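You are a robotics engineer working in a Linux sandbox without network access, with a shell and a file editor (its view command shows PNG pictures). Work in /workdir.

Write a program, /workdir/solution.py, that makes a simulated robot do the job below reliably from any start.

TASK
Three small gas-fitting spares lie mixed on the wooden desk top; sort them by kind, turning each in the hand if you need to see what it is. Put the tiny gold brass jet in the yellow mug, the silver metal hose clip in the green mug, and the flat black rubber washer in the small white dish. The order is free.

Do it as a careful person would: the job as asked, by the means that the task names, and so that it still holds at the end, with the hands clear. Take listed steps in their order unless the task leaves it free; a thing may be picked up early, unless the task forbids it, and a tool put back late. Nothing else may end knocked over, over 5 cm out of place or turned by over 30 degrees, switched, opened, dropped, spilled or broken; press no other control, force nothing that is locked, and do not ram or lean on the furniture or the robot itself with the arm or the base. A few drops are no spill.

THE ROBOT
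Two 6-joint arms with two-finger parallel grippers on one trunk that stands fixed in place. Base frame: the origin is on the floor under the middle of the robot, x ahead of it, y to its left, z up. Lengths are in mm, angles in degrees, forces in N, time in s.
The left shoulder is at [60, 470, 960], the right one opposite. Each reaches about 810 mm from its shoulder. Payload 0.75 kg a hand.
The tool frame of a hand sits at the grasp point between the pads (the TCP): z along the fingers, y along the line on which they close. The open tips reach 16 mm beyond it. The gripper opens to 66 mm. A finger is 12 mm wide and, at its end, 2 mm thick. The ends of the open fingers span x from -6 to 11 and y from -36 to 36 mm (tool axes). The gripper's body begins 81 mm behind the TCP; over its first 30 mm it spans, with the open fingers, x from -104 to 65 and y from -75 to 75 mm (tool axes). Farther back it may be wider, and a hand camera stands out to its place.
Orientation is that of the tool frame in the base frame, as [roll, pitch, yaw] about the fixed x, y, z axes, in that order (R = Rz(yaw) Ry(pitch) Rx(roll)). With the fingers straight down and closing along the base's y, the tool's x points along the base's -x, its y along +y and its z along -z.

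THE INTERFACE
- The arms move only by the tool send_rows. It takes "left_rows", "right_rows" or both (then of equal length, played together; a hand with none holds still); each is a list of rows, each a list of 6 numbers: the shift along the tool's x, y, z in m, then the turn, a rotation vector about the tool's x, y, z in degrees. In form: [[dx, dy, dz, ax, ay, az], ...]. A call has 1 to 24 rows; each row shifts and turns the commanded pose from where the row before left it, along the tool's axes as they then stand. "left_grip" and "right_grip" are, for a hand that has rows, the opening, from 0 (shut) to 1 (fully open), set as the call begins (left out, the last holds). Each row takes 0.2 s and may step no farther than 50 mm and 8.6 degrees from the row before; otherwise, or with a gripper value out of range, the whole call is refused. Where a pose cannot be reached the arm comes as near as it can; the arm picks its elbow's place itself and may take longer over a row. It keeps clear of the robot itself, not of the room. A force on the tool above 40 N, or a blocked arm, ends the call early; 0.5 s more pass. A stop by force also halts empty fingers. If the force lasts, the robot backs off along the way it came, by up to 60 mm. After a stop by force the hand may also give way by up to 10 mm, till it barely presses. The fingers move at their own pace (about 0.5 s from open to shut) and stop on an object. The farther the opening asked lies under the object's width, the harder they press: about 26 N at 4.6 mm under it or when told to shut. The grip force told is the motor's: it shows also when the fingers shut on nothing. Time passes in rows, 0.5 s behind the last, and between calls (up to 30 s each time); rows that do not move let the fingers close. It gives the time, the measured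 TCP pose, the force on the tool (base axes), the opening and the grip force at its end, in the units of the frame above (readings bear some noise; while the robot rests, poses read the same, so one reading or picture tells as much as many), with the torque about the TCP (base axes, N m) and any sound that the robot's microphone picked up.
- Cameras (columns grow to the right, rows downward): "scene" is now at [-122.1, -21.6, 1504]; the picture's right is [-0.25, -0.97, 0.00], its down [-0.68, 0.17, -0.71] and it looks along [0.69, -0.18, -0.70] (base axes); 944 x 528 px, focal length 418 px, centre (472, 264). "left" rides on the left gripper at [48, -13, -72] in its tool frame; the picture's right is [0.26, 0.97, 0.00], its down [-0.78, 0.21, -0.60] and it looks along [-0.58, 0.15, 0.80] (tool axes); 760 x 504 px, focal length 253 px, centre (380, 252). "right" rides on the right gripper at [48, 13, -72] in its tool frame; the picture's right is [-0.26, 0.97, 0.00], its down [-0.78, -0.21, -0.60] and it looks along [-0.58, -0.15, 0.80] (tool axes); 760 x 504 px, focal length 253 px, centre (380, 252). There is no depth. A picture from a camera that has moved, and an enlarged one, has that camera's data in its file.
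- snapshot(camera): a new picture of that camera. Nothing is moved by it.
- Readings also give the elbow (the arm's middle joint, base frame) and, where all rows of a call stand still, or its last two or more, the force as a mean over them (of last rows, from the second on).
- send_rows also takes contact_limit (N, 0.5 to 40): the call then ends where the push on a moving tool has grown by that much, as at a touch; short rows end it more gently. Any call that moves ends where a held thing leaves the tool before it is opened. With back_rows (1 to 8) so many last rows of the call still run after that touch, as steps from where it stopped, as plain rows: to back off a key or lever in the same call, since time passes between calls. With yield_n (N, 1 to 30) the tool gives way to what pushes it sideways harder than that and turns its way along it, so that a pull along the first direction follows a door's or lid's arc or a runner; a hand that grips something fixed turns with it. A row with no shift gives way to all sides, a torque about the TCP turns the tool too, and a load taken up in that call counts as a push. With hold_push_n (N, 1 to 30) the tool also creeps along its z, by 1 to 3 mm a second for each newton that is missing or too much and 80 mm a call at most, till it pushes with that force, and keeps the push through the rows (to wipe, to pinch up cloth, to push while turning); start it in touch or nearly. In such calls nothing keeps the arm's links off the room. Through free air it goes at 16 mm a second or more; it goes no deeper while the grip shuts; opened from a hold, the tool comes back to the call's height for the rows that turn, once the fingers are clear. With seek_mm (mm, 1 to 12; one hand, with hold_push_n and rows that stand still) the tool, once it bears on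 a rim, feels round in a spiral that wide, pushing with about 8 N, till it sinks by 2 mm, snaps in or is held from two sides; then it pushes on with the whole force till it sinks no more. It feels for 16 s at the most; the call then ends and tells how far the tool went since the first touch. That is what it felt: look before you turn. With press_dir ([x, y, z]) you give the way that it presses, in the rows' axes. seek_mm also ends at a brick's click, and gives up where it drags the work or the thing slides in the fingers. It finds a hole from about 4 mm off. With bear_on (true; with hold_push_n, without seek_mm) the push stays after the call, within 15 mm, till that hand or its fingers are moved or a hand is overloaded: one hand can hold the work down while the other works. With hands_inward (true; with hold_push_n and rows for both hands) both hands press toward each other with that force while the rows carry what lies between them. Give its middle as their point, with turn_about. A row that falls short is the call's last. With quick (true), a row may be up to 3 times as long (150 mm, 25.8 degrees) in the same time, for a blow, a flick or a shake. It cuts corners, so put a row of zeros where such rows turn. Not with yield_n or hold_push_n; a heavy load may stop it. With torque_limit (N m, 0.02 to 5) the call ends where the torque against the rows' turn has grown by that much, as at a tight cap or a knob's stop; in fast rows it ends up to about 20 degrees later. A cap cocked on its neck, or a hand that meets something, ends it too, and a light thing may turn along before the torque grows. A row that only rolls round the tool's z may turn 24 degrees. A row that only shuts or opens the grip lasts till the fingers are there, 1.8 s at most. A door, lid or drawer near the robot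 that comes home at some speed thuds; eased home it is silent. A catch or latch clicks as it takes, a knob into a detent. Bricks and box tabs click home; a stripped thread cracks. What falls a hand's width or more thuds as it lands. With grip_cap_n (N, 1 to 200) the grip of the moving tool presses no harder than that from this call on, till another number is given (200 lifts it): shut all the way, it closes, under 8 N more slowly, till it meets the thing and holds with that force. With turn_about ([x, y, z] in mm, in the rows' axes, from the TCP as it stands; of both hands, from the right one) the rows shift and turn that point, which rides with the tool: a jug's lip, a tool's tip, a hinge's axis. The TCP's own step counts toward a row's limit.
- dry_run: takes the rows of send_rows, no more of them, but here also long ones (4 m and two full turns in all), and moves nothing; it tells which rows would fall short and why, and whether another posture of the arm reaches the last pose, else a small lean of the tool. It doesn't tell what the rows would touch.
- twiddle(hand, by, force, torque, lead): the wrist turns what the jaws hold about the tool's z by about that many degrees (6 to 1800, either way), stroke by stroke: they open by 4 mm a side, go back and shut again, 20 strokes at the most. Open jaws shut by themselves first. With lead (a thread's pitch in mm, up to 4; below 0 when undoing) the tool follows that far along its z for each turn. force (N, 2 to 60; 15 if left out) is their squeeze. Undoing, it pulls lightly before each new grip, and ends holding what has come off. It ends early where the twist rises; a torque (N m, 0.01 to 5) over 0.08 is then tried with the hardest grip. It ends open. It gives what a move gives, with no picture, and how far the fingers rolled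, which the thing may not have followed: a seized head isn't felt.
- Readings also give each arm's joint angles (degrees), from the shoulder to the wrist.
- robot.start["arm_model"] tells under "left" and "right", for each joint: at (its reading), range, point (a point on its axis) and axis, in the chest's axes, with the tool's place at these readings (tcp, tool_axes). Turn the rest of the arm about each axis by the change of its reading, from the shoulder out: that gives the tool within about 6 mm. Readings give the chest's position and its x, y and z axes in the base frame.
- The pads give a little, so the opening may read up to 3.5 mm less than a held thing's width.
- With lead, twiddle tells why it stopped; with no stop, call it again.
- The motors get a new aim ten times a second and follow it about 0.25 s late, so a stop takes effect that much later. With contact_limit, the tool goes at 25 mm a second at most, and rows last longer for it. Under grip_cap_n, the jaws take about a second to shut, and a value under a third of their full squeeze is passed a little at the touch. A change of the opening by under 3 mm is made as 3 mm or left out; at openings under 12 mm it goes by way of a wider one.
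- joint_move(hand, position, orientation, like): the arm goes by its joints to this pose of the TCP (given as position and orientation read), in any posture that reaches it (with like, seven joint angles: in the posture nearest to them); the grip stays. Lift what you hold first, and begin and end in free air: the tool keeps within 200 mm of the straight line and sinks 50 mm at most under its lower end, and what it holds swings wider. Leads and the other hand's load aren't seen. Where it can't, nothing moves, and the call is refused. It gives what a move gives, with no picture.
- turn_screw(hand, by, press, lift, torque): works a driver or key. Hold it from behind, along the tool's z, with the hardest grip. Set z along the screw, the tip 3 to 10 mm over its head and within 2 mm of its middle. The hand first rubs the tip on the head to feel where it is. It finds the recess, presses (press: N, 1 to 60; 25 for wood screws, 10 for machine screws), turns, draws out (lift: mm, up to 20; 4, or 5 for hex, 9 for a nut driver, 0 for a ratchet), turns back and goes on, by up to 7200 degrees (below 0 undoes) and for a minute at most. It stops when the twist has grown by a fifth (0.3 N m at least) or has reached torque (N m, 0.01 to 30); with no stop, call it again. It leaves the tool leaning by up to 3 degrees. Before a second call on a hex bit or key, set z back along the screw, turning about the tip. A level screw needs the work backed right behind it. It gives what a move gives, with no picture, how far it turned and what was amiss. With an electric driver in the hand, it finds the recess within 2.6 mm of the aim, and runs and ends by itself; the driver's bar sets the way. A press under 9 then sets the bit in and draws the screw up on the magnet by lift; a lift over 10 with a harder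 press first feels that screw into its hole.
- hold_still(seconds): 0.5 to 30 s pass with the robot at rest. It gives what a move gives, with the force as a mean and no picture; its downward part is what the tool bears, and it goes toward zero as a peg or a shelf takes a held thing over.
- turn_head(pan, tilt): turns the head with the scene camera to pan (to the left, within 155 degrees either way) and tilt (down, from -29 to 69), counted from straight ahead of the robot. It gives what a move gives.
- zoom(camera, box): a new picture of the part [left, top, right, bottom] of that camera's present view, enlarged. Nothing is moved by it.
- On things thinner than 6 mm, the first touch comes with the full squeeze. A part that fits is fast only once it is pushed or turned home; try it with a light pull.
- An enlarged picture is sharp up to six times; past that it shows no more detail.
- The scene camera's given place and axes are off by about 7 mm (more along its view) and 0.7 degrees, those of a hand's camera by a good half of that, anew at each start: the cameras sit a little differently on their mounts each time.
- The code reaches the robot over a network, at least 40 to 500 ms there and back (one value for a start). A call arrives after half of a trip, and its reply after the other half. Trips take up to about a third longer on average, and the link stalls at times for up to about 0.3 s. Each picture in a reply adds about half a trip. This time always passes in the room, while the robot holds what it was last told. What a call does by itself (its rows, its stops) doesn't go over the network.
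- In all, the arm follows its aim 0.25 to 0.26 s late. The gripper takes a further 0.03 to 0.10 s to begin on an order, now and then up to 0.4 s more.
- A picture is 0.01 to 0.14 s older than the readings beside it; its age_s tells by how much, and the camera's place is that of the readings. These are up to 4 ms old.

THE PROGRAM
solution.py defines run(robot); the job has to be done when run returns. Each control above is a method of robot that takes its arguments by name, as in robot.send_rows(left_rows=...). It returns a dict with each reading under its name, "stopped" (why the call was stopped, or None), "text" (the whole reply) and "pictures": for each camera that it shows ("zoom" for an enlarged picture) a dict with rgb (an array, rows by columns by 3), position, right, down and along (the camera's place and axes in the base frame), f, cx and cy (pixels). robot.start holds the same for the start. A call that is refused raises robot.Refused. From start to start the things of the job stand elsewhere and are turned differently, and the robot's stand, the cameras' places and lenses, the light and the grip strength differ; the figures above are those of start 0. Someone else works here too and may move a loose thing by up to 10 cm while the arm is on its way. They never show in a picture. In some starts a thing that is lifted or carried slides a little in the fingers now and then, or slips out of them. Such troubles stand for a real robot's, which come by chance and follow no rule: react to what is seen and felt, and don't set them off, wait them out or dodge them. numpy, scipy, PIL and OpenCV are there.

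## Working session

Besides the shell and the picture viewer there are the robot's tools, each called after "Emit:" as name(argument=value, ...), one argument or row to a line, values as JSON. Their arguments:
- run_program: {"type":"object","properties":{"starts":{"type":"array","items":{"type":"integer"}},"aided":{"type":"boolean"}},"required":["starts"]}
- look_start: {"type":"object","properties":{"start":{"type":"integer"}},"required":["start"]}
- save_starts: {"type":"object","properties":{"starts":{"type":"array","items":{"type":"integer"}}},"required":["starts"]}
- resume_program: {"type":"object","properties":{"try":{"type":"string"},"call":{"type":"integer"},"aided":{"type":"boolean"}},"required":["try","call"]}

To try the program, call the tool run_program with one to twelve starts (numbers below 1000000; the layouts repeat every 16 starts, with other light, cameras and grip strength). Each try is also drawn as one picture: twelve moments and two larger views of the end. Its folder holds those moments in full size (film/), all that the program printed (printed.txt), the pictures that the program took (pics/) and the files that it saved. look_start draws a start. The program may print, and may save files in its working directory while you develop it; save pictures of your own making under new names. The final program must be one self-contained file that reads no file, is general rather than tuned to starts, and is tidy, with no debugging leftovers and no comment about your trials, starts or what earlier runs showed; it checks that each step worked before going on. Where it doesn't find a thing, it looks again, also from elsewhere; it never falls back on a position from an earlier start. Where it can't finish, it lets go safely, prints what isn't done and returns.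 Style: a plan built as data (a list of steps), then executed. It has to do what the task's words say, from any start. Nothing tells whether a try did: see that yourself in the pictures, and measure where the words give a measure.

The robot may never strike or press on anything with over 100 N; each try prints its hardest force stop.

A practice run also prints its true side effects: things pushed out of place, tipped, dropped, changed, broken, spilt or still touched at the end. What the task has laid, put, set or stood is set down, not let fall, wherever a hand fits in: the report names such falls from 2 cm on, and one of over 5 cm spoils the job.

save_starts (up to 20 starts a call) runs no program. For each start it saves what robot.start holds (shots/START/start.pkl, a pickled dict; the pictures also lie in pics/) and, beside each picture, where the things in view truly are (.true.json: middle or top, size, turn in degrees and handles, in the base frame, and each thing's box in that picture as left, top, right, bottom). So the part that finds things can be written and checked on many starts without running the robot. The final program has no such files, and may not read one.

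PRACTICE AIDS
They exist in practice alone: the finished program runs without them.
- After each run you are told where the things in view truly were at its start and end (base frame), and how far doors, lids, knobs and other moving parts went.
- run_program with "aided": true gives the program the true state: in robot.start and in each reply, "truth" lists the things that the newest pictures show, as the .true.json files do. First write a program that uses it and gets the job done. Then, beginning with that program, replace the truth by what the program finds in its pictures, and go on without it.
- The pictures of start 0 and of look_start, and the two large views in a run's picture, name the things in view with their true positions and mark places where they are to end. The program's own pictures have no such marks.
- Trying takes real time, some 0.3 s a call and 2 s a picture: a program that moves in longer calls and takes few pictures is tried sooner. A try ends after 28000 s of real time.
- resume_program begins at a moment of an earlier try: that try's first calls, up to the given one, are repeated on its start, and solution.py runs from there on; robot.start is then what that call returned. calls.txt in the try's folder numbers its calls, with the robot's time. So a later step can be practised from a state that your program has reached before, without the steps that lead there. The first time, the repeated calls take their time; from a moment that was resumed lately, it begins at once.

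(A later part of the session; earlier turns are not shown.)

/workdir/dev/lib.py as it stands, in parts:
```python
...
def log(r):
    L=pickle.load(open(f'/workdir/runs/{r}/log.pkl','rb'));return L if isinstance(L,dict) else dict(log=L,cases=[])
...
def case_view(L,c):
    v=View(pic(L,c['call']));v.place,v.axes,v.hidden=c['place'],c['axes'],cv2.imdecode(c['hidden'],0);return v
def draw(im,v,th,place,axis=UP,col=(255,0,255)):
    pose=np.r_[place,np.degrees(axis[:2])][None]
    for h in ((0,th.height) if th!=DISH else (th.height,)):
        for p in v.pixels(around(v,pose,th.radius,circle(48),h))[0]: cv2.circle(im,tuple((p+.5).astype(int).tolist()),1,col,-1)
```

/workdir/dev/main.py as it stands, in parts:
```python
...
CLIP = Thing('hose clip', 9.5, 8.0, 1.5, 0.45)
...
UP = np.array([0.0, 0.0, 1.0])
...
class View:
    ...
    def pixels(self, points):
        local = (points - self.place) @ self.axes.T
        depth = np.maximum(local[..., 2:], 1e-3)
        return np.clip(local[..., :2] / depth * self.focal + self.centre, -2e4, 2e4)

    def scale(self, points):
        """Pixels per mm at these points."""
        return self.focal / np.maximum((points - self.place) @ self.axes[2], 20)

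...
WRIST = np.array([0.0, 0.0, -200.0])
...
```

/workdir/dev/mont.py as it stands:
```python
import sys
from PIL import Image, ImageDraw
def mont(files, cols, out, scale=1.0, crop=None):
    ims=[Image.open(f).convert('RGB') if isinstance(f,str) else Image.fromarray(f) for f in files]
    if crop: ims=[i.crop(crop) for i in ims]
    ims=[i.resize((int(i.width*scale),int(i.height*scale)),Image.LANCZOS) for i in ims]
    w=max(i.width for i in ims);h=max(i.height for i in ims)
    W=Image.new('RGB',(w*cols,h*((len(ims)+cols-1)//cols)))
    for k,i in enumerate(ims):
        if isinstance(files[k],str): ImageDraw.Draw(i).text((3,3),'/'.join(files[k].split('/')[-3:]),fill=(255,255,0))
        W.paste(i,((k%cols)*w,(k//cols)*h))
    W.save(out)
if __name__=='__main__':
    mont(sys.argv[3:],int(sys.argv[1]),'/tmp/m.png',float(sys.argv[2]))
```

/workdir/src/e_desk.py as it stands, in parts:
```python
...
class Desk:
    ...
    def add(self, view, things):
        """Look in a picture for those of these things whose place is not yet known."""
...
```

```bash
cd /workdir && cat dev/wrap.py dev/sm.sh dev/lib.py dev/pics.py; ls runs; cat runs/009_start9/notes.txt | head -150
```

```text
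# ================= DEV INSTRUMENTATION =================
import pickle as _pk, time as _tm, traceback as _tb
np.set_printoptions(precision=1, suppress=True, linewidth=170)
_LOG, _NOTES, _CASES = [], [], []
def _note(*a): _NOTES.append(' '.join(str(x) for x in a))
class _Rec:
    def __init__(s, robot): s._r = robot; s.start = robot.start; s.Refused = robot.Refused; s.n = 0; s.t = 0; _LOG.append(('start', {}, s._pack(robot.start)))
    def _pack(s, r):
        r = dict(r); r['pictures'] = {k: dict(c, rgb=cv2.imencode('.png', c['rgb'])[1]) for k, c in (r.get('pictures') or {}).items()}
        return r
    def __getattr__(s, name):
        f = getattr(s._r, name)
        def call(**k):
            r = f(**k); s.n += 1; s.t = r.get('time_s', s.t); _LOG.append((name, k, s._pack(r)))
            if r.get('stopped'): _note('  STOPPED', r['stopped'])
            if 'heard' in r['text']: _note('  ', r['text'][r['text'].index('heard'):][:40].replace('\n', ' '))
            if r.get('pictures'): _note('  [pic call %d %s]' % (len(_LOG) - 1, name))
            return r
        return call
_move = Arm.move
def _m(s, pose, pace=35.0, opening=None, free=True):
    p0 = s.pose.tip; _move(s, pose, pace, opening, free)
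    _note('  move#%d' % (len(_LOG) - 1), s.side[0], 'to', pose.tip, 'd', pose.tip - p0, 'off', s.pose.tip - pose.tip, 'rot', rotation_vector(s.pose.turn @ pose.turn.T), 'gap', s.gap, 'F', np.array(_LOG[-1][2][s.side + '_ft_force']), 'lag', np.array2string(s.command - s.joints, precision=2))
Arm.move = _m
_search = search
def search(view, thing, places, step):
    r = _search(view, thing, places, step)
    _CASES.append(dict(call=max(i for i, l in enumerate(_LOG) if l[2]['pictures']), thing=thing.name, place=view.place, axes=view.axes, hidden=cv2.imencode('.png', view.hidden)[1], low=places.min(0), high=places.max(0), step=step, found=r.place, match=r.match))
    _note('  search', thing.name, r.place, '%.2f' % r.match); return r
_measure = measure
def measure(view, thing, place, tilt=4.0):
    r = _measure(view, thing, place, tilt); _note('  measure', thing.name, r.place, np.degrees(r.axis[:2]), '%.2f' % r.match); return r
_ce = camera_error
def camera_error(*a):
    r = _ce(*a); _note('  lens', r[0], '%.2f' % r[1]); return r
_cg = choose_grasp
def choose_grasp(desk, arms, spare):
    g = _cg(desk, arms, spare); P = np.array([placed(hand_points(OPENINGS[spare]), grasp_pose(spare, desk.places[spare], g.azimuth, g.lean, h)) for h in (0, 20, 45, 80)])
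    _note('  GRASP', g.arm.side, 'swivel %.0f lean %.0f clear %.1f' % (g.azimuth - g.arm.azimuth(desk.places[spare]), g.lean, desk.clearance(P, desk.room(spare, True))), 'handles', [int(np.degrees(np.arctan2(h[1], h[0]))) for h in desk.handles.values()]); return g
_cr = choose_release
def choose_release(desk, arm, vessel, lean):
    e, d = _cr(desk, arm, vessel, lean); _note('  RELEASE lean %.0f' % np.degrees(np.arccos(-d.turn[2, 2])), 'entry', e.tip - desk.places[vessel], 'deep', d.tip - desk.places[vessel]); return e, d
def _traced(f):
    def g(sorter, spare):
        _note('==', f.__name__, spare.name, 'call', len(_LOG) - 1, 't', sorter.robot.t)
        try: return f(sorter, spare)
        except Setback as e: _note('!! SETBACK', e); raise
    return g
PLAN = [Step(_traced(a), s) for a, s in PLAN]
_run = run
def run(robot):
    rec = _Rec(robot); t = _tm.process_time()
    try: _run(rec)
    except Exception: print(_tb.format_exc()[-900:])
    print('calls', rec.n, 'pics', sum(bool(l[2]['pictures']) for l in _LOG), 'cpu %.0f' % (_tm.process_time() - t))
    _pk.dump(dict(log=_LOG, cases=_CASES), open('log.pkl', 'wb')); open('notes.txt', 'w').write('\n'.join(_NOTES) + '\n')
#!/bin/sh
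# short summary of a run's notes
grep -E "==|!!|GRASP|RELEASE|STOPPED|heard|measure|search" runs/$1/notes.txt | awk '/^==/{printf "\n%s %s(%s):",$2,$4,$6; next} /search/{gsub(/[\[\]]/,"");printf " %s %s",$3,$NF; next} {printf " {%s}",$0}' | sed 's/  */ /g'
import sys,pickle,time,glob; sys.path.insert(0,'/workdir/dev')
from mont import mont
exec(open('/workdir/dev/main.py').read())
np.set_printoptions(precision=1,suppress=True,linewidth=170)
THINGS={t.name:t for t in MATCHERS}
def log(r):
    L=pickle.load(open(f'/workdir/runs/{r}/log.pkl','rb'));return L if isinstance(L,dict) else dict(log=L,cases=[])
def pic(L,i,key=None):
    P=L['log'][i][2]['pictures'];c=dict(P[key] if key else list(P.values())[0]);c['rgb']=cv2.imdecode(c['rgb'],1);return c
def case_view(L,c):
    v=View(pic(L,c['call']));v.place,v.axes,v.hidden=c['place'],c['axes'],cv2.imdecode(c['hidden'],0);return v
def draw(im,v,th,place,axis=UP,col=(255,0,255)):
    pose=np.r_[place,np.degrees(axis[:2])][None]
    for h in ((0,th.height) if th!=DISH else (th.height,)):
        for p in v.pixels(around(v,pose,th.radius,circle(48),h))[0]: cv2.circle(im,tuple((p+.5).astype(int).tolist()),1,col,-1)
import sys,pickle,cv2; sys.path.insert(0,'/workdir/dev')
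from mont import mont
L=pickle.load(open(f'/workdir/runs/{sys.argv[1]}/log.pkl','rb'))
if isinstance(L,dict): L=L['log']
ims=[cv2.imdecode(list(L[int(i)][2]['pictures'].values())[0]['rgb'],1) for i in sys.argv[4:]]
mont(ims,int(sys.argv[2]),'/tmp/m.png',float(sys.argv[3]))
002_start0
003_start0
004_start0
005_start0
006_start1
006_start11
007_start2
008_start2
008_start9
009_start2
009_start9
== locate rubber washer call 0 t 0
  move#1 l to [ 260.   338.3 1075. ] d [  0.6 223.2   9.8] off [-3.5  2.6  7. ] rot [-1.7 -1.4  0.1] gap 66.0 F [ 9.1 -7.8  6.5] lag [ 0.56 -0.37 -0.07 -0.52  0.62  0.31]
  move#3 r to [ 260.  -338.5 1075. ] d [  -0.5 -226.2    9.6] off [-3.6 -2.1  7. ] rot [ 1.7 -1.4 -0.2] gap 66.0 F [7.9 7.4 6.5] lag [ 0.43 -0.4  -0.04 -0.52  0.64  0.07]
  [pic call 6 snapshot]
  [pic call 7 zoom]
  search white dish [579.9  67.4 800. ] 0.96
  search yellow mug [597.9 -38.3 800. ] 0.86
  search green mug [ 588.7 -148.   800. ] 0.87
  search rubber washer [494.3  12.4 800. ] 0.96
  search brass jet [498.8  90.6 800. ] 0.71
  search rubber washer [494.3  12.4 800. ] 0.96
  search hose clip [ 501.6 -160.3  800. ] 0.71
  GRASP left swivel 0 lean 15 clear 20.7 handles [0, 0]
== approach rubber washer call 7 t 8.6
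  move#8 l to [468.7  39.3 927. ] d [ 209.7 -299.9 -146.6] off [-0.7  0.6 -1.8] rot [0.4 0.1 0. ] gap 37.0 F [-20.9  22.2  -6.4] lag [ 0.06 -0.36 -0.79 -0.02  0.05 -0.35]
  [pic call 9 zoom]
  search rubber washer [494.3  12.4 800. ] 0.96
  [pic call 10 zoom]
  lens [2.9 1.1 0.5] 0.70
  search rubber washer [481.4  -2.  800. ] 0.94
  move#11 l to [458.6  22.1 912. ] d [ -9.4 -17.9 -13.2] off [ 0.9  0.1 -2.3] rot [ 0.3 -0.1  0.2] gap 37.0 F [-18.6  21.3  -3.3] lag [ 0.11 -0.63 -0.41  0.14 -0.67 -0.03]
  move#12 l to [465.4  14.9 875. ] d [  5.9  -7.3 -34.7] off [-0.5 -0.6 -0.4] rot [-0.1  0.  -0.2] gap 37.0 F [-19.9  19.9  -1.3] lag [-0.17 -0.48 -0.69  0.05 -0.39  0.03]
  [pic call 13 zoom]
  lens [3.  1.1 0.3] 0.70
  search rubber washer [483.3   2.6 800. ] 0.95
  move#14 l to [473.4  13.  842. ] d [  8.5  -1.2 -32.6] off [-0.6 -0.3 -0.6] rot [ 0.   0.1 -0.1] gap 37.0 F [-19.1  19.9   0.8] lag [-0.19 -0.59 -0.57 -0.06 -0.53  0.12]
  [pic call 15 zoom]
  lens [3.  1.1 0.4] 0.73
  search rubber washer [485.    5.2 800. ] 0.94
  move#16 l to [479.6  10.9 818. ] d [  6.7  -1.8 -23.4] off [-0.3 -0.4  0.4] rot [0.  0.1 0.2] gap 37.0 F [-20.5  20.7   1.1] lag [-0.21 -0.68 -0.26  0.02 -0.82 -0.1 ]
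  [pic call 17 zoom]
  lens [3.  1.1 0.3] 0.78
  search rubber washer [486.4   6.  800. ] 0.94
== land rubber washer call 17 t 24.2
  [pic call 18 zoom]
  lens [3.  1.1 0.3] 0.78
  search rubber washer [486.3   6.1 800. ] 0.94
  measure rubber washer [483.8   7.9 804.1] [0.4 0.6] 0.95
  move#19 l to [484.1   8.3 811. ] d [ 4.9 -2.2 -7.4] off [-1.4  1.9 -0.8] rot [0.1 0.3 0.1] gap 37.0 F [-23.3  24.5   0. ] lag [-0.13 -0.29 -1.14 -0.1   0.45 -0.01]
  move#20 l to [484.1   8.3 811. ] d [ 1.4 -1.9  0.8] off [-0.7  0.1 -0.1] rot [0.1 0.3 0.1] gap 37.0 F [-21.9  23.5   0.8] lag [ 0.12 -0.55 -0.57 -0.12 -0.09 -0.02]
  move#21 l to [484.1   8.3 807.5] d [ 0.7 -0.1 -3.4] off [-0.  -0.7 -1.1] rot [-0.1 -0.2  0.1] gap 37.0 F [ 6.7 -6.7  5. ] lag [ 0.04 -0.6   0.07  0.01 -0.32 -0.19]
  move#22 l to [484.1   8.3 804. ] d [ 0.   0.7 -2.4] off [ 0.1 -0.8  1.9] rot [-0.3 -0.3  0. ] gap 37.0 F [ 16.6 -19.6  10.7] lag [-0.21 -0.13 -0.37  0.01  0.16 -0.1 ]
  move#23 l to [484.1   8.3 800.5] d [-0.1  0.8 -5.4] off [-0.  -0.7  5.5] rot [-0.  -0.1 -0.1] gap 37.0 F [-17.3  17.9   4.6] lag [-0.2  -0.18 -0.25 -0.02 -0.49 -0.  ]
  [pic call 25 zoom]
  lens [2.9 1.1 0.4] 0.72
  search rubber washer [483.2   9.8 807.7] 0.94
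  move#26 l to [485.6   6.4 812.7] d [0. 0. 5.] off [-0.7  0.2 -1.7] rot [ 0.  -0.  -0.2] gap 37.0 F [-21.   22.1  -1.4] lag [-0.02 -0.4  -1.21 -0.06  0.45  0.17]
  move#27 l to [481.   12.1 812.7] d [-3.8  5.5  1.7] off [-0.5  0.2 -6.2] rot [0.2 0.1 0.1] gap 37.0 F [ 24.2 -25.5  -3.1] lag [-0.19 -2.97  0.06 -0.01 -0.24 -0.16]
  move#28 l to [481.   12.1 812.7] d [ 0.5 -0.2  6.2] off [ 1.3 -1.1  0.9] rot [-0.3 -0.3  0. ] gap 37.0 F [ 21.8 -22.6  -3.7] lag [-0.14 -2.92 -0.46 -0.01  0.26 -0.04]
  move#29 l to [481.   12.1 812.7] d [-1.3  1.1 -0.9] off [-1.2  1.9 -1.9] rot [0.4 0.3 0. ] gap 37.0 F [ 5.3 -6.1 -5.3] lag [-0.12 -2.87 -0.2   0.01  0.   -0.01]
  move#30 l to [481.   12.1 812.7] d [ 1.2 -1.9  1.9] off [ 0.1 -0.   1. ] rot [-0.  -0.1  0. ] gap 37.0 F [-2.   2.4 -4.9] lag [-0.16 -2.73 -0.61  0.03 -0.28 -0.06]
  move#31 l to [481.   12.1 809.2] d [-0.1  0.  -4.5] off [-0.1 -0.  -0.4] rot [-0.3 -0.2 -0. ] gap 37.0 F [ 7.  -7.5  4.2] lag [-0.14 -0.2  -0.89 -0.06  0.44  0.03]
  move#32 l to [481.   12.1 805.7] d [ 0.1  0.  -3.1] off [-0.2  0.3  0.4] rot [-0.1 -0.  -0. ] gap 37.0 F [-16.2  16.4   1.7] lag [-0.11 -0.27 -1.01 -0.16  0.32  0.06]
  move#33 l to [481.   12.1 802.2] d [ 0.2 -0.3 -3.9] off [ 0.6 -0.5  3.8] rot [-0.1 -0.2 -0.2] gap 37.0 F [-22.4  23.8   4.3] lag [-0.13 -0.26 -0.38 -0.1  -0.56  0.08]
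  [pic call 35 zoom]
  lens [3.  1.1 0.3] 0.71
  search rubber washer [483.7   9.8 806.2] 0.93
== grip rubber washer call 35 t 44.7
!! SETBACK the fingers did not close on it
== locate brass jet call 37 t 47.4
  move#38 l to [482.2  10.7 937. ] d [  0.    0.  129.6] off [-0.   0.6 -1.3] rot [ 0.3 -0.1 -0. ] gap 37.0 F [-22.6  25.7  -7.8] lag [ 0.06 -0.45 -0.95  0.19  0.22 -0.11]
  STOPPED stopped in row 3 (left hand): the force on the tool passed its limit at 40 N (the readings are from after the stop); the commanded pose is now the measured one
!! SETBACK the arm was stopped: stopped in row 3 (left hand): the force on the tool passed its limit at 40 N (the readings are from after the stop); the commanded pose is now the measured one
== locate hose clip call 39 t 51.1
  move#40 l to [ 260.   338.3 1075. ] d [-218.6  320.7  137. ] off [ 0.  -2.   1.4] rot [-0.7 -1.3 -0.4] gap 37.0 F [ 9.5 -8.1  5.9] lag [-0.66 -2.1  -0.51  0.24  1.24 -0.14]
  [pic call 42 zoom]
  search white dish [580.   67.4 800. ] 0.96
  search yellow mug [598.  -38.3 800. ] 0.86
  search green mug [ 588.7 -148.   800. ] 0.87
  search rubber washer [508.   19.2 800. ] 0.96
  search brass jet [498.8  90.6 800. ] 0.71
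  search rubber washer [507.9  19.2 800. ] 0.96
  search hose clip [ 501.8 -160.4  800. ] 0.72
  GRASP right swivel -15 lean 9 clear 20.0 handles [0, 0]
== approach hose clip call 42 t 56.0
  move#43 r to [ 478.8 -168.8  927. ] d [ 219.6  170.3 -148. ] off [1.  0.8 2. ] rot [ 0.3 -0.4 -0. ] gap 39.0 F [-15.2 -12.4  -2.5] lag [ 0.13 -0.01 -0.79 -0.14 -0.21  0.14]
  [pic call 44 zoom]
  search rubber washer [ 504.  -161.5  800. ] 0.23
  search hose clip [ 501.6 -160.3  800. ] 0.72
  [pic call 45 zoom]
  lens [-9.7  3.  10.7] 0.76
  search rubber washer [ 496.4 -167.5  800. ] 0.69
  search hose clip [ 543.7 -191.7  800. ] 0.18
!! SETBACK the hand camera does not show it
== locate rubber washer call 45 t 63.3
  move#46 r to [ 479.9 -168.   937. ] d [0. 0. 8.] off [ 0.2 -0.3  1.5] rot [ 0.1 -0.2 -0. ] gap 39.0 F [ 0.5 -0.3 -8.4] lag [ 0.1  -2.29 -0.87 -0.14  0.35  0.14]
  move#47 r to [ 260.  -338.5 1075. ] d [-220.  -170.1  136.5] off [-3.7 -1.3  4.8] rot [ 0.5 -0.8  0. ] gap 39.0 F [8.1 6.7 4.3] lag [-0.37 -1.08  0.22  0.2   0.07 -0.37]
  [pic call 48 zoom]
  search white dish [579.9  67.4 800. ] 0.96
  search yellow mug [598.1 -38.4 800. ] 0.86
  search green mug [ 588.7 -148.1  800. ] 0.86
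  search rubber washer [507.9  19.2 800. ] 0.96
  search brass jet [498.8  90.6 800. ] 0.71
  search rubber washer [507.9  19.2 800. ] 0.96
  search hose clip [496.4  90.6 800. ] 0.40
  GRASP left swivel 45 lean 21 clear 20.8 handles [0, 0]
== approach rubber washer call 48 t 68.7
  move#49 l to [456.8  19.4 927. ] d [ 197.8 -318.6 -147.8] off [-0.7  0.4  0.4] rot [-0.1  0.3 -0.1] gap 37.0 F [-18.2  25.9  -6. ] lag [ 0.15 -0.31 -1.02 -0.19  0.11  0.05]
  [pic call 50 zoom]
  search rubber washer [507.8  19.3 800. ] 0.96
  [pic call 51 zoom]
  lens [2.9 1.1 0.5] 0.86
  search rubber washer [489.4   9.6 800. ] 0.94
  move#52 l to [444.    9.7 912. ] d [-12.1 -10.  -15.4] off [-0.9 -0.4  0.4] rot [-0.2  0.4  0. ] gap 37.0 F [ 4.2 -6.8  7.3] lag [ 0.14 -0.49  0.08 -0.33 -0.52  0.04]
  move#53 l to [458.2   9.7 875. ] d [ 15.1   0.4 -37.4] off [-0.9  1.3 -3.2] rot [ 0.1  0.4 -0.1] gap 37.0 F [-8.8 11.5  2.4] lag [-0.07 -0.4  -0.64 -0.53 -0.13  0.14]
  [pic call 54 zoom]
  lens [2.8 1.1 0.7] 0.80
  search rubber washer [491.3  13.3 800. ] 0.95
  move#55 l to [472.8  13.3 842. ] d [ 15.4   2.3 -29.8] off [-0.2  0.3 -0.1] rot [ 0.2 -0.2  0. ] gap 37.0 F [-17.4  22.5   0.7] lag [-0.19 -0.38 -1.04 -0.14 -0.17 -0.25]
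  [pic call 56 zoom]
  lens [2.9 1.1 0.5] 0.81
  search rubber washer [493.1  15.5 800. ] 0.95
  move#57 l to [483.8  15.5 818. ] d [ 11.2   1.9 -23.9] off [ 0.1 -0.3 -0.2] rot [ 0.2 -0.1  0. ] gap 37.0 F [-18.2  23.6   1. ] lag [-0.25 -0.61 -0.64  0.2  -0.44 -0.3 ]
  [pic call 58 zoom]
  lens [2.9 1.1 0.6] 0.83
  search rubber washer [495.2  16.6 800. ] 0.96
== land rubber washer call 58 t 84.6
  [pic call 59 zoom]
  lens [2.9 1.1 0.6] 0.83
  search rubber washer [495.1  16.7 800. ] 0.96
  measure rubber washer [497.4  17.1 797.9] [0.8 0.8] 0.96
  move#60 l to [492.8  16.7 811. ] d [ 8.8  1.4 -6.8] off [ 0.4 -0.9  0.8] rot [-0.1 -0.1  0.1] gap 37.0 F [-20.9  24.4   1.8] lag [-0.27 -0.66 -0.4   0.19 -0.47 -0.42]
  move#61 l to [492.8  16.7 807.5] d [-0.4  0.9 -4.3] off [ 2.2 -2.   2.3] rot [-0.6 -0.4 -0.4] gap 37.0 F [ 6.  -9.5  4. ] lag [-0.13 -0.54 -0.36  0.11  0.14 -0.08]
  move#62 l to [492.8  16.7 804. ] d [-2.2  2.  -5.8] off [ 0.9 -0.7  3.1] rot [-0.2 -0.2  0.2] gap 37.0 F [-7.9 10.   2.8] lag [ 0.13 -0.5  -0.23 -0.16  0.03 -0.03]
  move#63 l to [492.8  16.7 800.5] d [-0.9  0.7 -6.6] off [ 2.  -2.7  2.8] rot [-0.6 -0.5 -0.3] gap 37.0 F [ 2.9 -4.5  4.3] lag [ 0.13 -0.59 -0.2  -0.13  0.02  0.1 ]
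  move#64 l to [492.8  16.7 797. ] d [-2.   2.7 -6.3] off [ 1.1 -2.4  4.7] rot [-0.5 -0.6  0.1] gap 37.2 F [-6.2  9.2  2.8] lag [ 0.   -0.31 -0.41  0.18  0.44 -0.23]
  [pic call 66 zoom]
  lens [3.  1.1 0.3] 0.82
  search rubber washer [493.6  17.1 802.8] 0.95
  move#67 l to [494.   13.8 807.8] d [0. 0. 5.] off [-1.1  0.4 -1.3] rot [ 0.1  0.2 -0.3] gap 37.0 F [-8.2 10.2  2.4] lag [-0.05 -0.55 -0.84  0.07  0.31 -0.13]
  move#68 l to [491.2  17.1 807.8] d [-1.6  2.9  1.3] off [ 2.  -1.5 -1. ] rot [-0.2 -0.3  0.2] gap 37.0 F [ 23.8 -29.7  -4.2] lag [-0.03 -3.44  0.26 -0.05 -0.39 -0.12]
  move#69 l to [491.2  17.1 807.8] d [-2.   1.5  1. ] off [-0.7 -0.1  0.9] rot [-0.2  0.1 -0.2] gap 37.0 F [ 13.4 -16.7  -5.6] lag [-0.01 -2.95 -0.45 -0.07  0.54 -0.18]
  move#70 l to [491.2  17.1 804.3] d [ 0.7  0.1 -4.4] off [ 1.2 -2.3  3.3] rot [-0.7 -0.5 -0.3] gap 37.0 F [ 5.6 -6.8  5.4] lag [-0.04 -0.21 -0.8  -0.08  0.41 -0.01]
  move#71 l to [491.2  17.1 800.8] d [-1.2  2.3 -6.8] off [-0.4  0.3  2.4] rot [ 0.1  0.1 -0. ] gap 37.0 F [-3.   2.4  4.4] lag [-0.03 -0.39 -0.46 -0.18  0.14  0.07]
  move#72 l to [491.2  17.1 797.3] d [ 0.4 -0.3 -5.9] off [ 0.4 -1.4  4.3] rot [-0.3 -0.2 -0.2] gap 36.8 F [-5.7  6.   7.3] lag [-0.06 -0.29 -0.23 -0.17 -0.44  0.1 ]
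  [pic call 74 zoom]
  lens [3.1 1.1 0.2] 0.82
  search rubber washer [494.9  17.3 801.8] 0.96
== grip rubber washer call 74 t 103.5
!! SETBACK the fingers did not close on it
== locate brass jet call 76 t 106.2
  move#77 l to [492.   15.6 937. ] d [  0.    0.  134.8] off [-0.8  1.4 -1.2] rot [0.3 0.5 0.2] gap 37.0 F [-21.2  28.   -7.7] lag [ 0.21 -0.91 -0.01 -0.35 -0.27 -0.13]
  STOPPED stopped in row 3 (left hand): the force on the tool passed its limit at 40 N (the readings are from after the stop); the commanded pose is now the measured one
!! SETBACK the arm was stopped: stopped in row 3 (left hand): the force on the tool passed its limit at 40 N (the readings are from after the stop); the commanded pose is now the measured one
== locate hose clip call 78 t 110.2
  move#79 l to [ 260.   338.3 1075. ] d [-229.5  315.7  135.2] off [-1.  -3.6  5.1] rot [-0.4 -1.3  0.2] gap 37.0 F [ 8.8 -7.6  6.3] lag [-1.45 -2.45  0.19  0.42  0.05 -1.54]
  [pic call 81 zoom]
  search white dish [580.   67.4 800. ] 0.96
  search yellow mug [597.9 -38.3 800. ] 0.87
  search green mug [ 588.7 -148.   800. ] 0.87
```

```bash
cd /workdir && python3 dev/pics.py 009_start9 2 0.9 25 35 66 74; ls runs/009_start9 runs/009_start9/film | head -40; grep -n "grip rubber" -A3 runs/009_start9/notes.txt | cut -c1-200; grep -n "grip" -B3 -A3 runs/009_start2/notes.txt | cut -c1-220
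```

```text
runs/009_start9:
calls.txt
film
film.png
log.pkl
notes.txt
pics
printed.txt
solution.py

runs/009_start9/film:
00_0s.png
01_22s.png
02_55s.png
03_83s.png
04_105s.png
05_139s.png
06_196s.png
07_251s.png
08_312s.png
09_385s.png
10_536s.png
11_618s.png
58:== grip rubber washer call 35 t 44.7
59-!! SETBACK the fingers did not close on it
60-== locate brass jet call 37 t 47.4
61-  move#38 l to [482.2  10.7 937. ] d [  0.    0.  129.6] off [-0.   0.6 -1.3] rot [ 0.3 -0.1 -0. ] gap 37.0 F [-22.6  25.7  -7.8] lag [ 0.06 -0.45 -0.95  0.19  0.22 -0.11]
--
139:== grip rubber washer call 74 t 103.5
140-!! SETBACK the fingers did not close on it
141-== locate brass jet call 76 t 106.2
142-  move#77 l to [492.   15.6 937. ] d [  0.    0.  134.8] off [-0.8  1.4 -1.2] rot [0.3 0.5 0.2] gap 37.0 F [-21.2  28.   -7.7] lag [ 0.21 -0.91 -0.01 -0.35 -0.27 -0.13]
--
275:== grip rubber washer call 151 t 208.2
276-!! SETBACK the fingers did not close on it
277-== locate brass jet call 153 t 210.9
278-  move#154 l to [492.8  14.  937. ] d [  0.    0.  132.8] off [-0.2 -1.2  2.1] rot [-0.4  0.   0.3] gap 37.0 F [-7.2  9.6 -0.4] lag [ 0.12 -0.69 -0.32 -0.34 -0.21 -0.22]
--
449:== grip rubber washer call 240 t 336.7
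450-  STOPPED stopped in row 7 (left hand): the held thing left the tool; the commanded pose is now the measured one
451-!! SETBACK it slipped out of the fingers
452-== locate brass jet call 242 t 340.6
--
561:== grip rubber washer call 286 t 412.6
562-!! SETBACK the fingers did not close on it
563-== locate brass jet call 288 t 415.6
564-  move#289 l to [497.6  19.8 937. ] d [  0.    0.  133.3] off [-0.2  0.2 -0.4] rot [-0.   0.2  0. ] gap 37.0 F [-22.   27.9  -6.7] lag [ 0.23 -0.61 -0.59 -0.4  -0.05 -0.14]
--
670:== grip rubber washer call 329 t 482.6
671-!! SETBACK the fingers did not close on it
672-== locate brass jet call 331 t 485.4
673-  move#332 l to [499.2  20.7 937. ] d [  0.    0.  133.7] off [ 1.7  0.8 -0.4] rot [-0.   0.   0.2] gap 37.0 F [-21.4  28.7  -6.4] lag [ 0.28 -0.69 -0.37 -0.37 -0.2  -0.15]
--
780:== grip rubber washer call 373 t 554.4
781-  move#375 l to [504.2  24.3 826.3] d [ 0.  0. 25.] off [-0.3  0.1 -2.7] rot [0.1 0.1 0. ] gap 19.2 F [ 2.6 -1.1 -8.9] lag [-0.01 -3.18 -0.54 -0.17 -0.05 -0.07]
782-== carry rubber washer call 375 t 557.8
783-  [pic call 376 zoom]
46-  [pic call 27 zoom]
47-  lens [ 1.  -1.2 -3.3] 0.72
48-  search rubber washer [427.2 143.8 799.6] 0.90
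49:== grip rubber washer call 27 t 39.7
50-  move#29 l to [423.8 147.3 824.7] d [ 0.  0. 25.] off [-0.5  1.7 -1.1] rot [0.3 0.  0. ] gap 19.2 F [-0.4  1.  -9.6] lag [-0.   -2.36 -1.19  0.02  0.33  0.19]
51-== carry rubber washer call 29 t 43.8
52-  [pic call 30 zoom]
--
126-  [pic call 73 zoom]
127-  lens [-10.8  -2.4   6.9] 0.61
128-  search brass jet [ 421.2 -126.5  800.9] 0.83
129:== grip brass jet call 73 t 113.3
130-  move#75 r to [ 418.5 -129.4  825.8] d [ 0.  0. 25.] off [ 0.3  0.3 -0.7] rot [ 0.2 -0.4  0.1] gap 10.8 F [ 0.9  1.5 -9.2] lag [ 0.06 -2.5  -1.02 -0.29  0.64  0.48]
131-== carry brass jet call 75 t 117.5
132-  [pic call 76 zoom]
```

View /tmp/m.png

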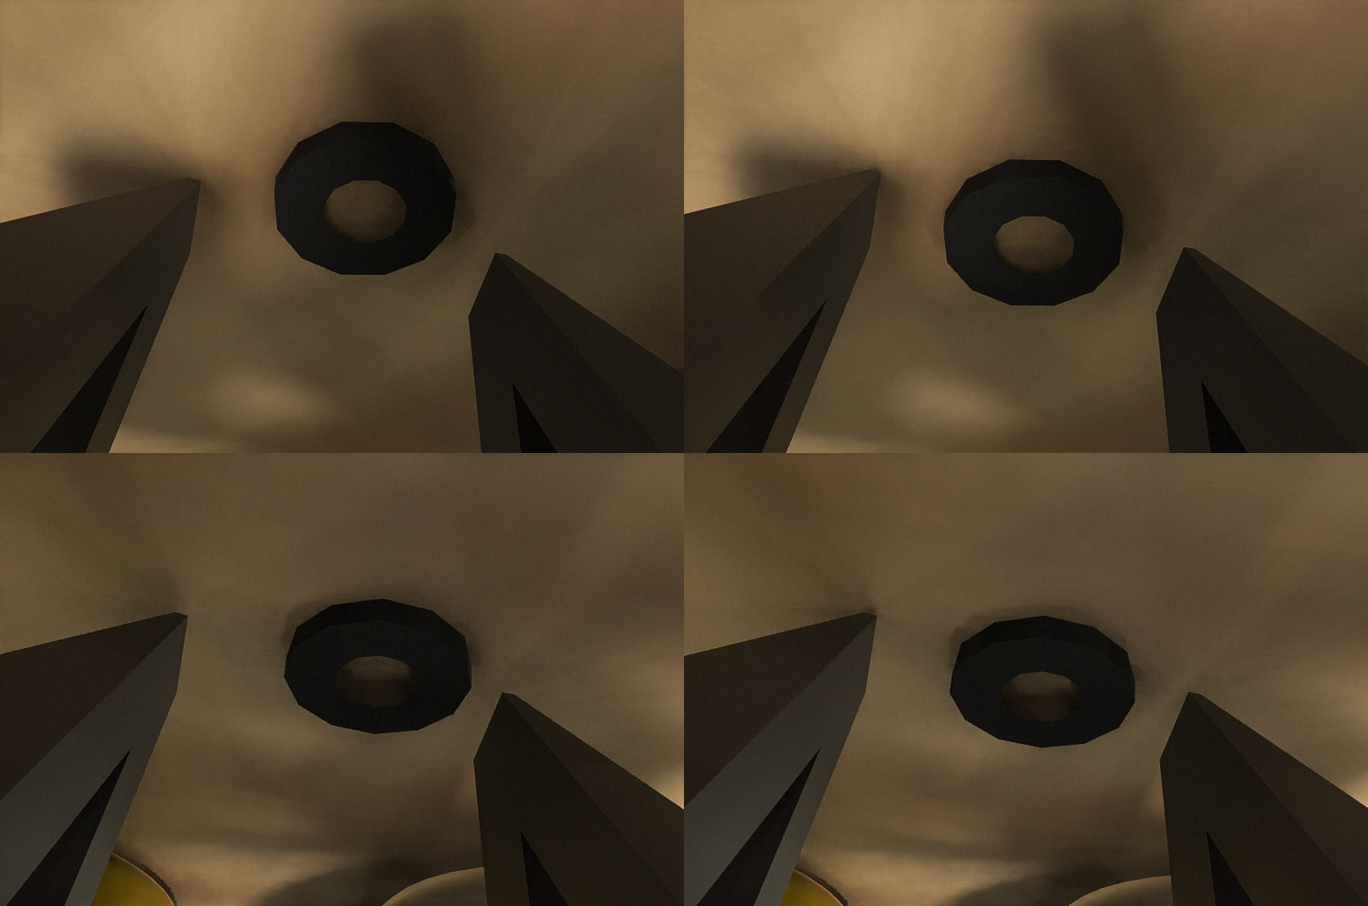

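```bash
cd /workdir/dev && cat > t11.py <<'E'
from lib import *
class R: pass
rows=[]
for r in ['007_start2','008_start2','008_start9','009_start2','009_start9']:
    L=log(r);st=L['log'][0][2]
    for i,(n,k,rep) in enumerate(L['log']):
        if n!='send_rows':continue
        for s,sh in (('left',[60,470,960]),('right',[60,-470,960])):
            if s+'_rows' in k:
                T=Rotation.from_euler('xyz',rep[s+'_orientation'],degrees=True).as_matrix()
                w=rep[s+'_position']+T@WRIST
                rows.append((np.linalg.norm(w-sh),rep[s+'_joint angles'][3],np.linalg.norm(rep[s+'_ft_force']),bool(rep['stopped']),s=='left'))
rows=np.array(rows,float)
for lo in range(480,625,10):
    m=(rows[:,0]>=lo)&(rows[:,0]<lo+10)
    if m.any():print(lo,m.sum(),'elbow %.0f'%rows[m,1].mean(),'F50 %.0f F90 %.0f max %.0f'%(np.percentile(rows[m,2],50),np.percentile(rows[m,2],90),rows[m,2].max()),'stops',rows[m,3].sum(),'left',rows[m,4].sum())
st=log('009_start9')['log'][0][2];print(np.array(st['arm_model']['left']['point']),st['arm_model']['left']['range'])
E
python3 t11.py; cd ..; grep -h "STOPPED" -B1 runs/00[789]*/notes.txt | cut -c1-170 | head -40
```

```text
490 13 elbow 80 F50 16 F90 16 max 17 stops 0.0 left 3.0
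500 29 elbow 78 F50 12 F90 20 max 25 stops 0.0 left 10.0
510 14 elbow 75 F50 11 F90 19 max 20 stops 0.0 left 2.0
520 22 elbow 71 F50 19 F90 22 max 23 stops 0.0 left 5.0
530 3 elbow 68 F50 9 F90 24 max 28 stops 0.0 left 3.0
540 20 elbow 62 F50 21 F90 25 max 30 stops 0.0 left 11.0
550 41 elbow 59 F50 17 F90 27 max 28 stops 0.0 left 22.0
560 36 elbow 53 F50 14 F90 31 max 34 stops 0.0 left 26.0
570 141 elbow 48 F50 21 F90 32 max 38 stops 1.0 left 136.0
580 20 elbow 42 F50 32 F90 35 max 37 stops 1.0 left 19.0
590 28 elbow 34 F50 29 F90 36 max 37 stops 3.0 left 24.0
600 1 elbow 26 F50 35 F90 35 max 35 stops 0.0 left 1.0
[[ 60.  470.  -48. ]
 [ 60.  470.    0. ]
 [ 60.  470.    0. ]
 [118.2 370.1 283.1]
 [218.1 198.6 308.2]
 [268.  112.9 320.7]
 [267.2 114.  216. ]] [[-175.0, 175.0], [-104.0, 70.0], [0.0, 0.0], [2.0, 178.0], [-175.0, 175.0], [-105.0, 126.0], [-175.0, 175.0]]
== locate brass jet call 47 t 71.8
  STOPPED stopped in row 4 (left hand): the force on the tool passed its limit at 40 N (the readings are from after the stop); the commanded pose is now the measured one
--
== locate hose clip call 48 t 73.7
  STOPPED stopped in row 4 (left hand): the force on the tool passed its limit at 40 N (the readings are from after the stop); the commanded pose is now the measured one
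--
  move#38 l to [482.2  10.7 937. ] d [  0.    0.  129.6] off [-0.   0.6 -1.3] rot [ 0.3 -0.1 -0. ] gap 37.0 F [-22.6  25.7  -7.8] lag [ 0.06 -0.45 -0.95  0.19  0.22 -0.11
  STOPPED stopped in row 3 (left hand): the force on the tool passed its limit at 40 N (the readings are from after the stop); the commanded pose is now the measured one
--
  move#77 l to [492.   15.6 937. ] d [  0.    0.  134.8] off [-0.8  1.4 -1.2] rot [0.3 0.5 0.2] gap 37.0 F [-21.2  28.   -7.7] lag [ 0.21 -0.91 -0.01 -0.35 -0.27 -0.13]
  STOPPED stopped in row 3 (left hand): the force on the tool passed its limit at 40 N (the readings are from after the stop); the commanded pose is now the measured one
--
== grip rubber washer call 240 t 336.7
  STOPPED stopped in row 7 (left hand): the held thing left the tool; the commanded pose is now the measured one
```

```bash
cd /workdir/dev && cat > t12.py <<'E'
from lib import *
import collections
for r in ['009_start2','009_start9']:
    L=log(r);seen=collections.Counter()
    for c in L['cases']:
        if c['found'] is None: continue
        n,k,rep=L['log'][c['call']]
        key=(c['thing'],k['camera'] if k['camera']=='scene' else 'hand',tuple((c['found'][:2]//25*25).astype(int).tolist()),round(c['match'],1))
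        if c['thing'] in('brass jet','hose clip','rubber washer') and c['match']>0.33: seen[key]+=1
    print(r)
    for k in sorted(seen): print(' ',k[0][-6:],k[1:],seen[k],end=';')
    print()
print(L['log'][7][2]['truth'][0].keys(), [(t['name'],t.get('middle',t.get('top'))) for t in L['log'][7][2]['truth']])
E
python3 t12.py; python3 pics.py 009_start9 1 1.4 7
```

```text
009_start2
  ss jet ('hand', (400, -150), 0.7) 2;  ss jet ('hand', (400, -150), 0.8) 3;  ss jet ('hand', (700, 25), 0.8) 1;  ss jet ('scene', (400, -125), 0.7) 2;  ss jet ('scene', (400, -125), 0.8) 1;  ss jet ('scene', (550, -50), 0.6) 2;  ss jet ('scene', (550, -25), 0.4) 1;  ss jet ('scene', (550, -25), 0.6) 2;  ss jet ('scene', (550, -25), 0.7) 2;  ss jet ('scene', (550, 0), 0.5) 2;  ss jet ('scene', (575, 0), 0.3) 2;  e clip ('hand', (425, -50), 0.4) 5;  e clip ('hand', (575, 125), 0.5) 1;  e clip ('hand', (575, 150), 0.5) 3;  e clip ('hand', (575, 150), 0.6) 1;  e clip ('hand', (675, -100), 0.4) 2;  e clip ('hand', (700, -150), 0.3) 2;  e clip ('scene', (400, -200), 0.7) 3;  e clip ('scene', (400, -200), 0.8) 1;  e clip ('scene', (475, 150), 0.3) 3;  e clip ('scene', (475, 150), 0.4) 2;  e clip ('scene', (625, -75), 0.4) 23;  washer ('hand', (300, 125), 0.5) 3;  washer ('hand', (300, 125), 0.6) 1;  washer ('hand', (325, 125), 0.5) 1;  washer ('hand', (375, 25), 0.3) 3;  washer ('hand', (375, 50), 0.3) 1;  washer ('hand', (400, -225), 0.7) 1;  washer ('hand', (425, 125), 0.9) 5;  washer ('hand', (425, 150), 0.9) 1;  washer ('hand', (450, -25), 1.0) 1;  washer ('hand', (625, -150), 0.4) 1;  washer ('hand', (675, -100), 0.4) 4;  washer ('scene', (425, 150), 1.0) 3;  washer ('scene', (500, -300), 0.4) 5;  washer ('scene', (525, 225), 0.4) 32;  washer ('scene', (525, 225), 0.5) 2;  washer ('scene',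 (550, -275), 0.3) 5;  washer ('scene', (625, -75), 0.4) 5;
009_start9
  ss jet ('hand', (475, 75), 0.7) 2;  ss jet ('hand', (475, 75), 0.8) 4;  ss jet ('scene', (475, 75), 0.7) 5;  ss jet ('scene', (550, -50), 0.7) 8;  ss jet ('scene', (550, -50), 0.8) 7;  ss jet ('scene', (550, -25), 0.4) 1;  ss jet ('scene', (600, -75), 0.6) 2;  ss jet ('scene', (600, -75), 0.7) 1;  e clip ('hand', (475, -175), 0.5) 2;  e clip ('hand', (475, -175), 0.6) 4;  e clip ('scene', (475, 75), 0.4) 7;  e clip ('scene', (475, 125), 0.4) 2;  e clip ('scene', (475, 150), 0.4) 2;  e clip ('scene', (500, -175), 0.7) 3;  e clip ('scene', (500, 150), 0.4) 8;  e clip ('scene', (625, -100), 0.4) 16;  e clip ('scene', (725, -175), 0.4) 2;  washer ('hand', (425, -25), 0.9) 1;  washer ('hand', (475, -175), 0.4) 3;  washer ('hand', (475, -175), 0.5) 2;  washer ('hand', (475, -175), 0.6) 6;  washer ('hand', (475, -175), 0.7) 1;  washer ('hand', (475, -25), 0.9) 1;  washer ('hand', (475, 0), 0.6) 1;  washer ('hand', (475, 0), 0.9) 19;  washer ('hand', (475, 0), 1.0) 19;  washer ('hand', (500, 0), 0.9) 1;  washer ('hand', (500, 0), 1.0) 5;  washer ('hand', (500, 25), 0.9) 3;  washer ('scene', (400, -25), 0.9) 2;  washer ('scene', (400, -25), 1.0) 4;  washer ('scene', (475, 0), 1.0) 3;  washer ('scene', (500, 0), 1.0) 47;  washer ('scene', (500, 25), 1.0) 11;  washer ('scene', (550, -300), 0.3) 2;  washer ('scene', (625, -100), 0.3) 4;  washer ('scene', (675, 225), 0.3) 1;
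dict_keys(['name', 'centre', 'size', 'yaw', 'tilt', 'foot_top_z']) [('brass jet', None), ('mug', None), ('hose clip', None), ('mug', None), ('gas washer', None), ('small dish', None), ('calculator clear key', None), ('calculator zero key', None), ('calculator seven key', None), ('calculator equals key', None), ('gas receipt', None), ('calculator eight key', None), ('garlic roll', None), ('calculator nine key', None), ('calculator four key', None), ('calculator five key', None)]
```

View /tmp/m.png

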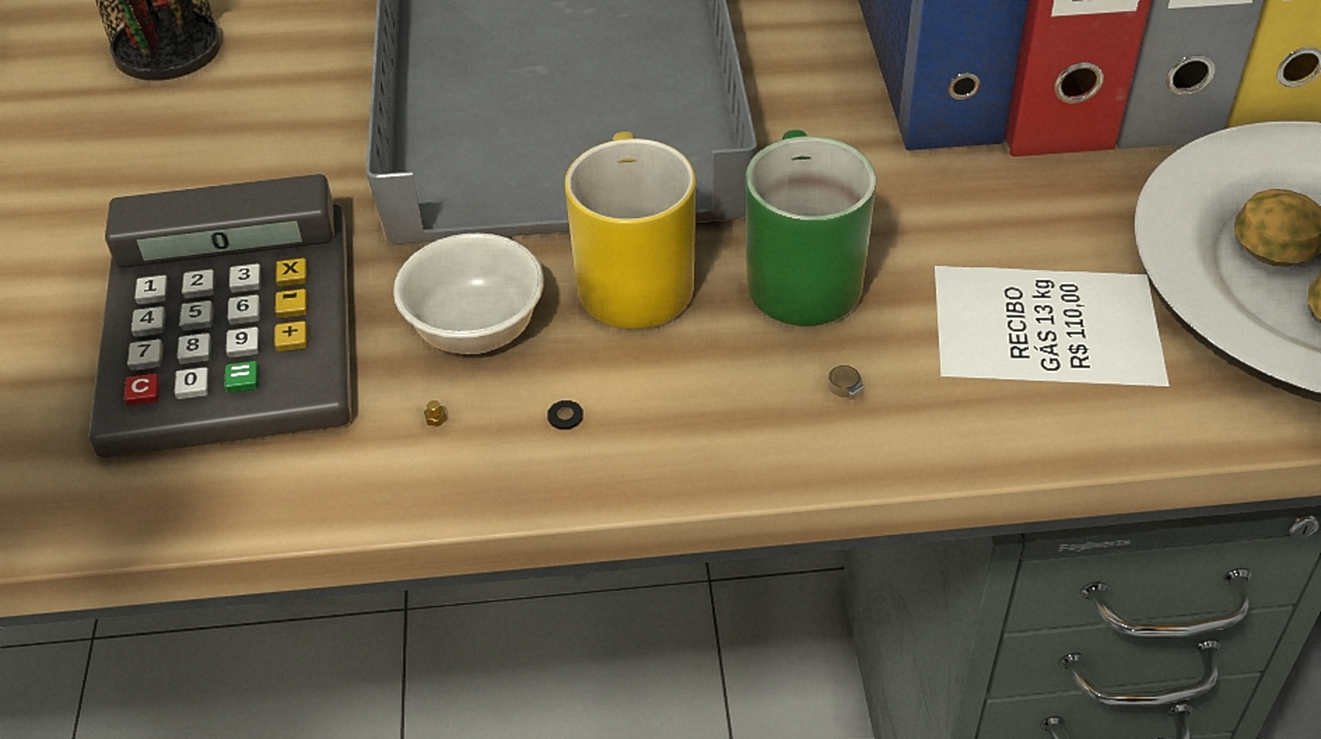

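```bash
cd /workdir/dev && cat > t13.py <<'E'
from lib import *
ims=[]
for r in ['009_start2','009_start9']:
    L=log(r);seen=set()
    for c in L['cases']:
        if c['found'] is None or c['thing']!='hose clip' or c['match']<0.33: continue
        n,k,rep=L['log'][c['call']]
        key=(k['camera']=='scene',tuple((c['found'][:2]//25).astype(int).tolist()),round(c['match'],1), int(c['place'][2]//30))
        if key in seen: continue
        seen.add(key)
        v=case_view(L,c);im=v.rgb.astype(np.uint8).copy();im[v.hidden>0]//=2
        draw(im,v,CLIP,c['found'])
        p=v.pixels(c['found']+UP*4);s=v.scale(c['found'])*30
        M=np.array([[100/s,0,100-p[0]*100/s],[0,100/s,100-p[1]*100/s]])
        t=cv2.warpAffine(im,M,(200,200));cv2.putText(t,'%s %.2f'%(k['camera'],c['match']),(2,14),0,.5,(255,255,255));ims.append(t)
print(len(ims));mont(ims[:28],7,'/tmp/m.png',1)
E
python3 t13.py
```

```text
21
```

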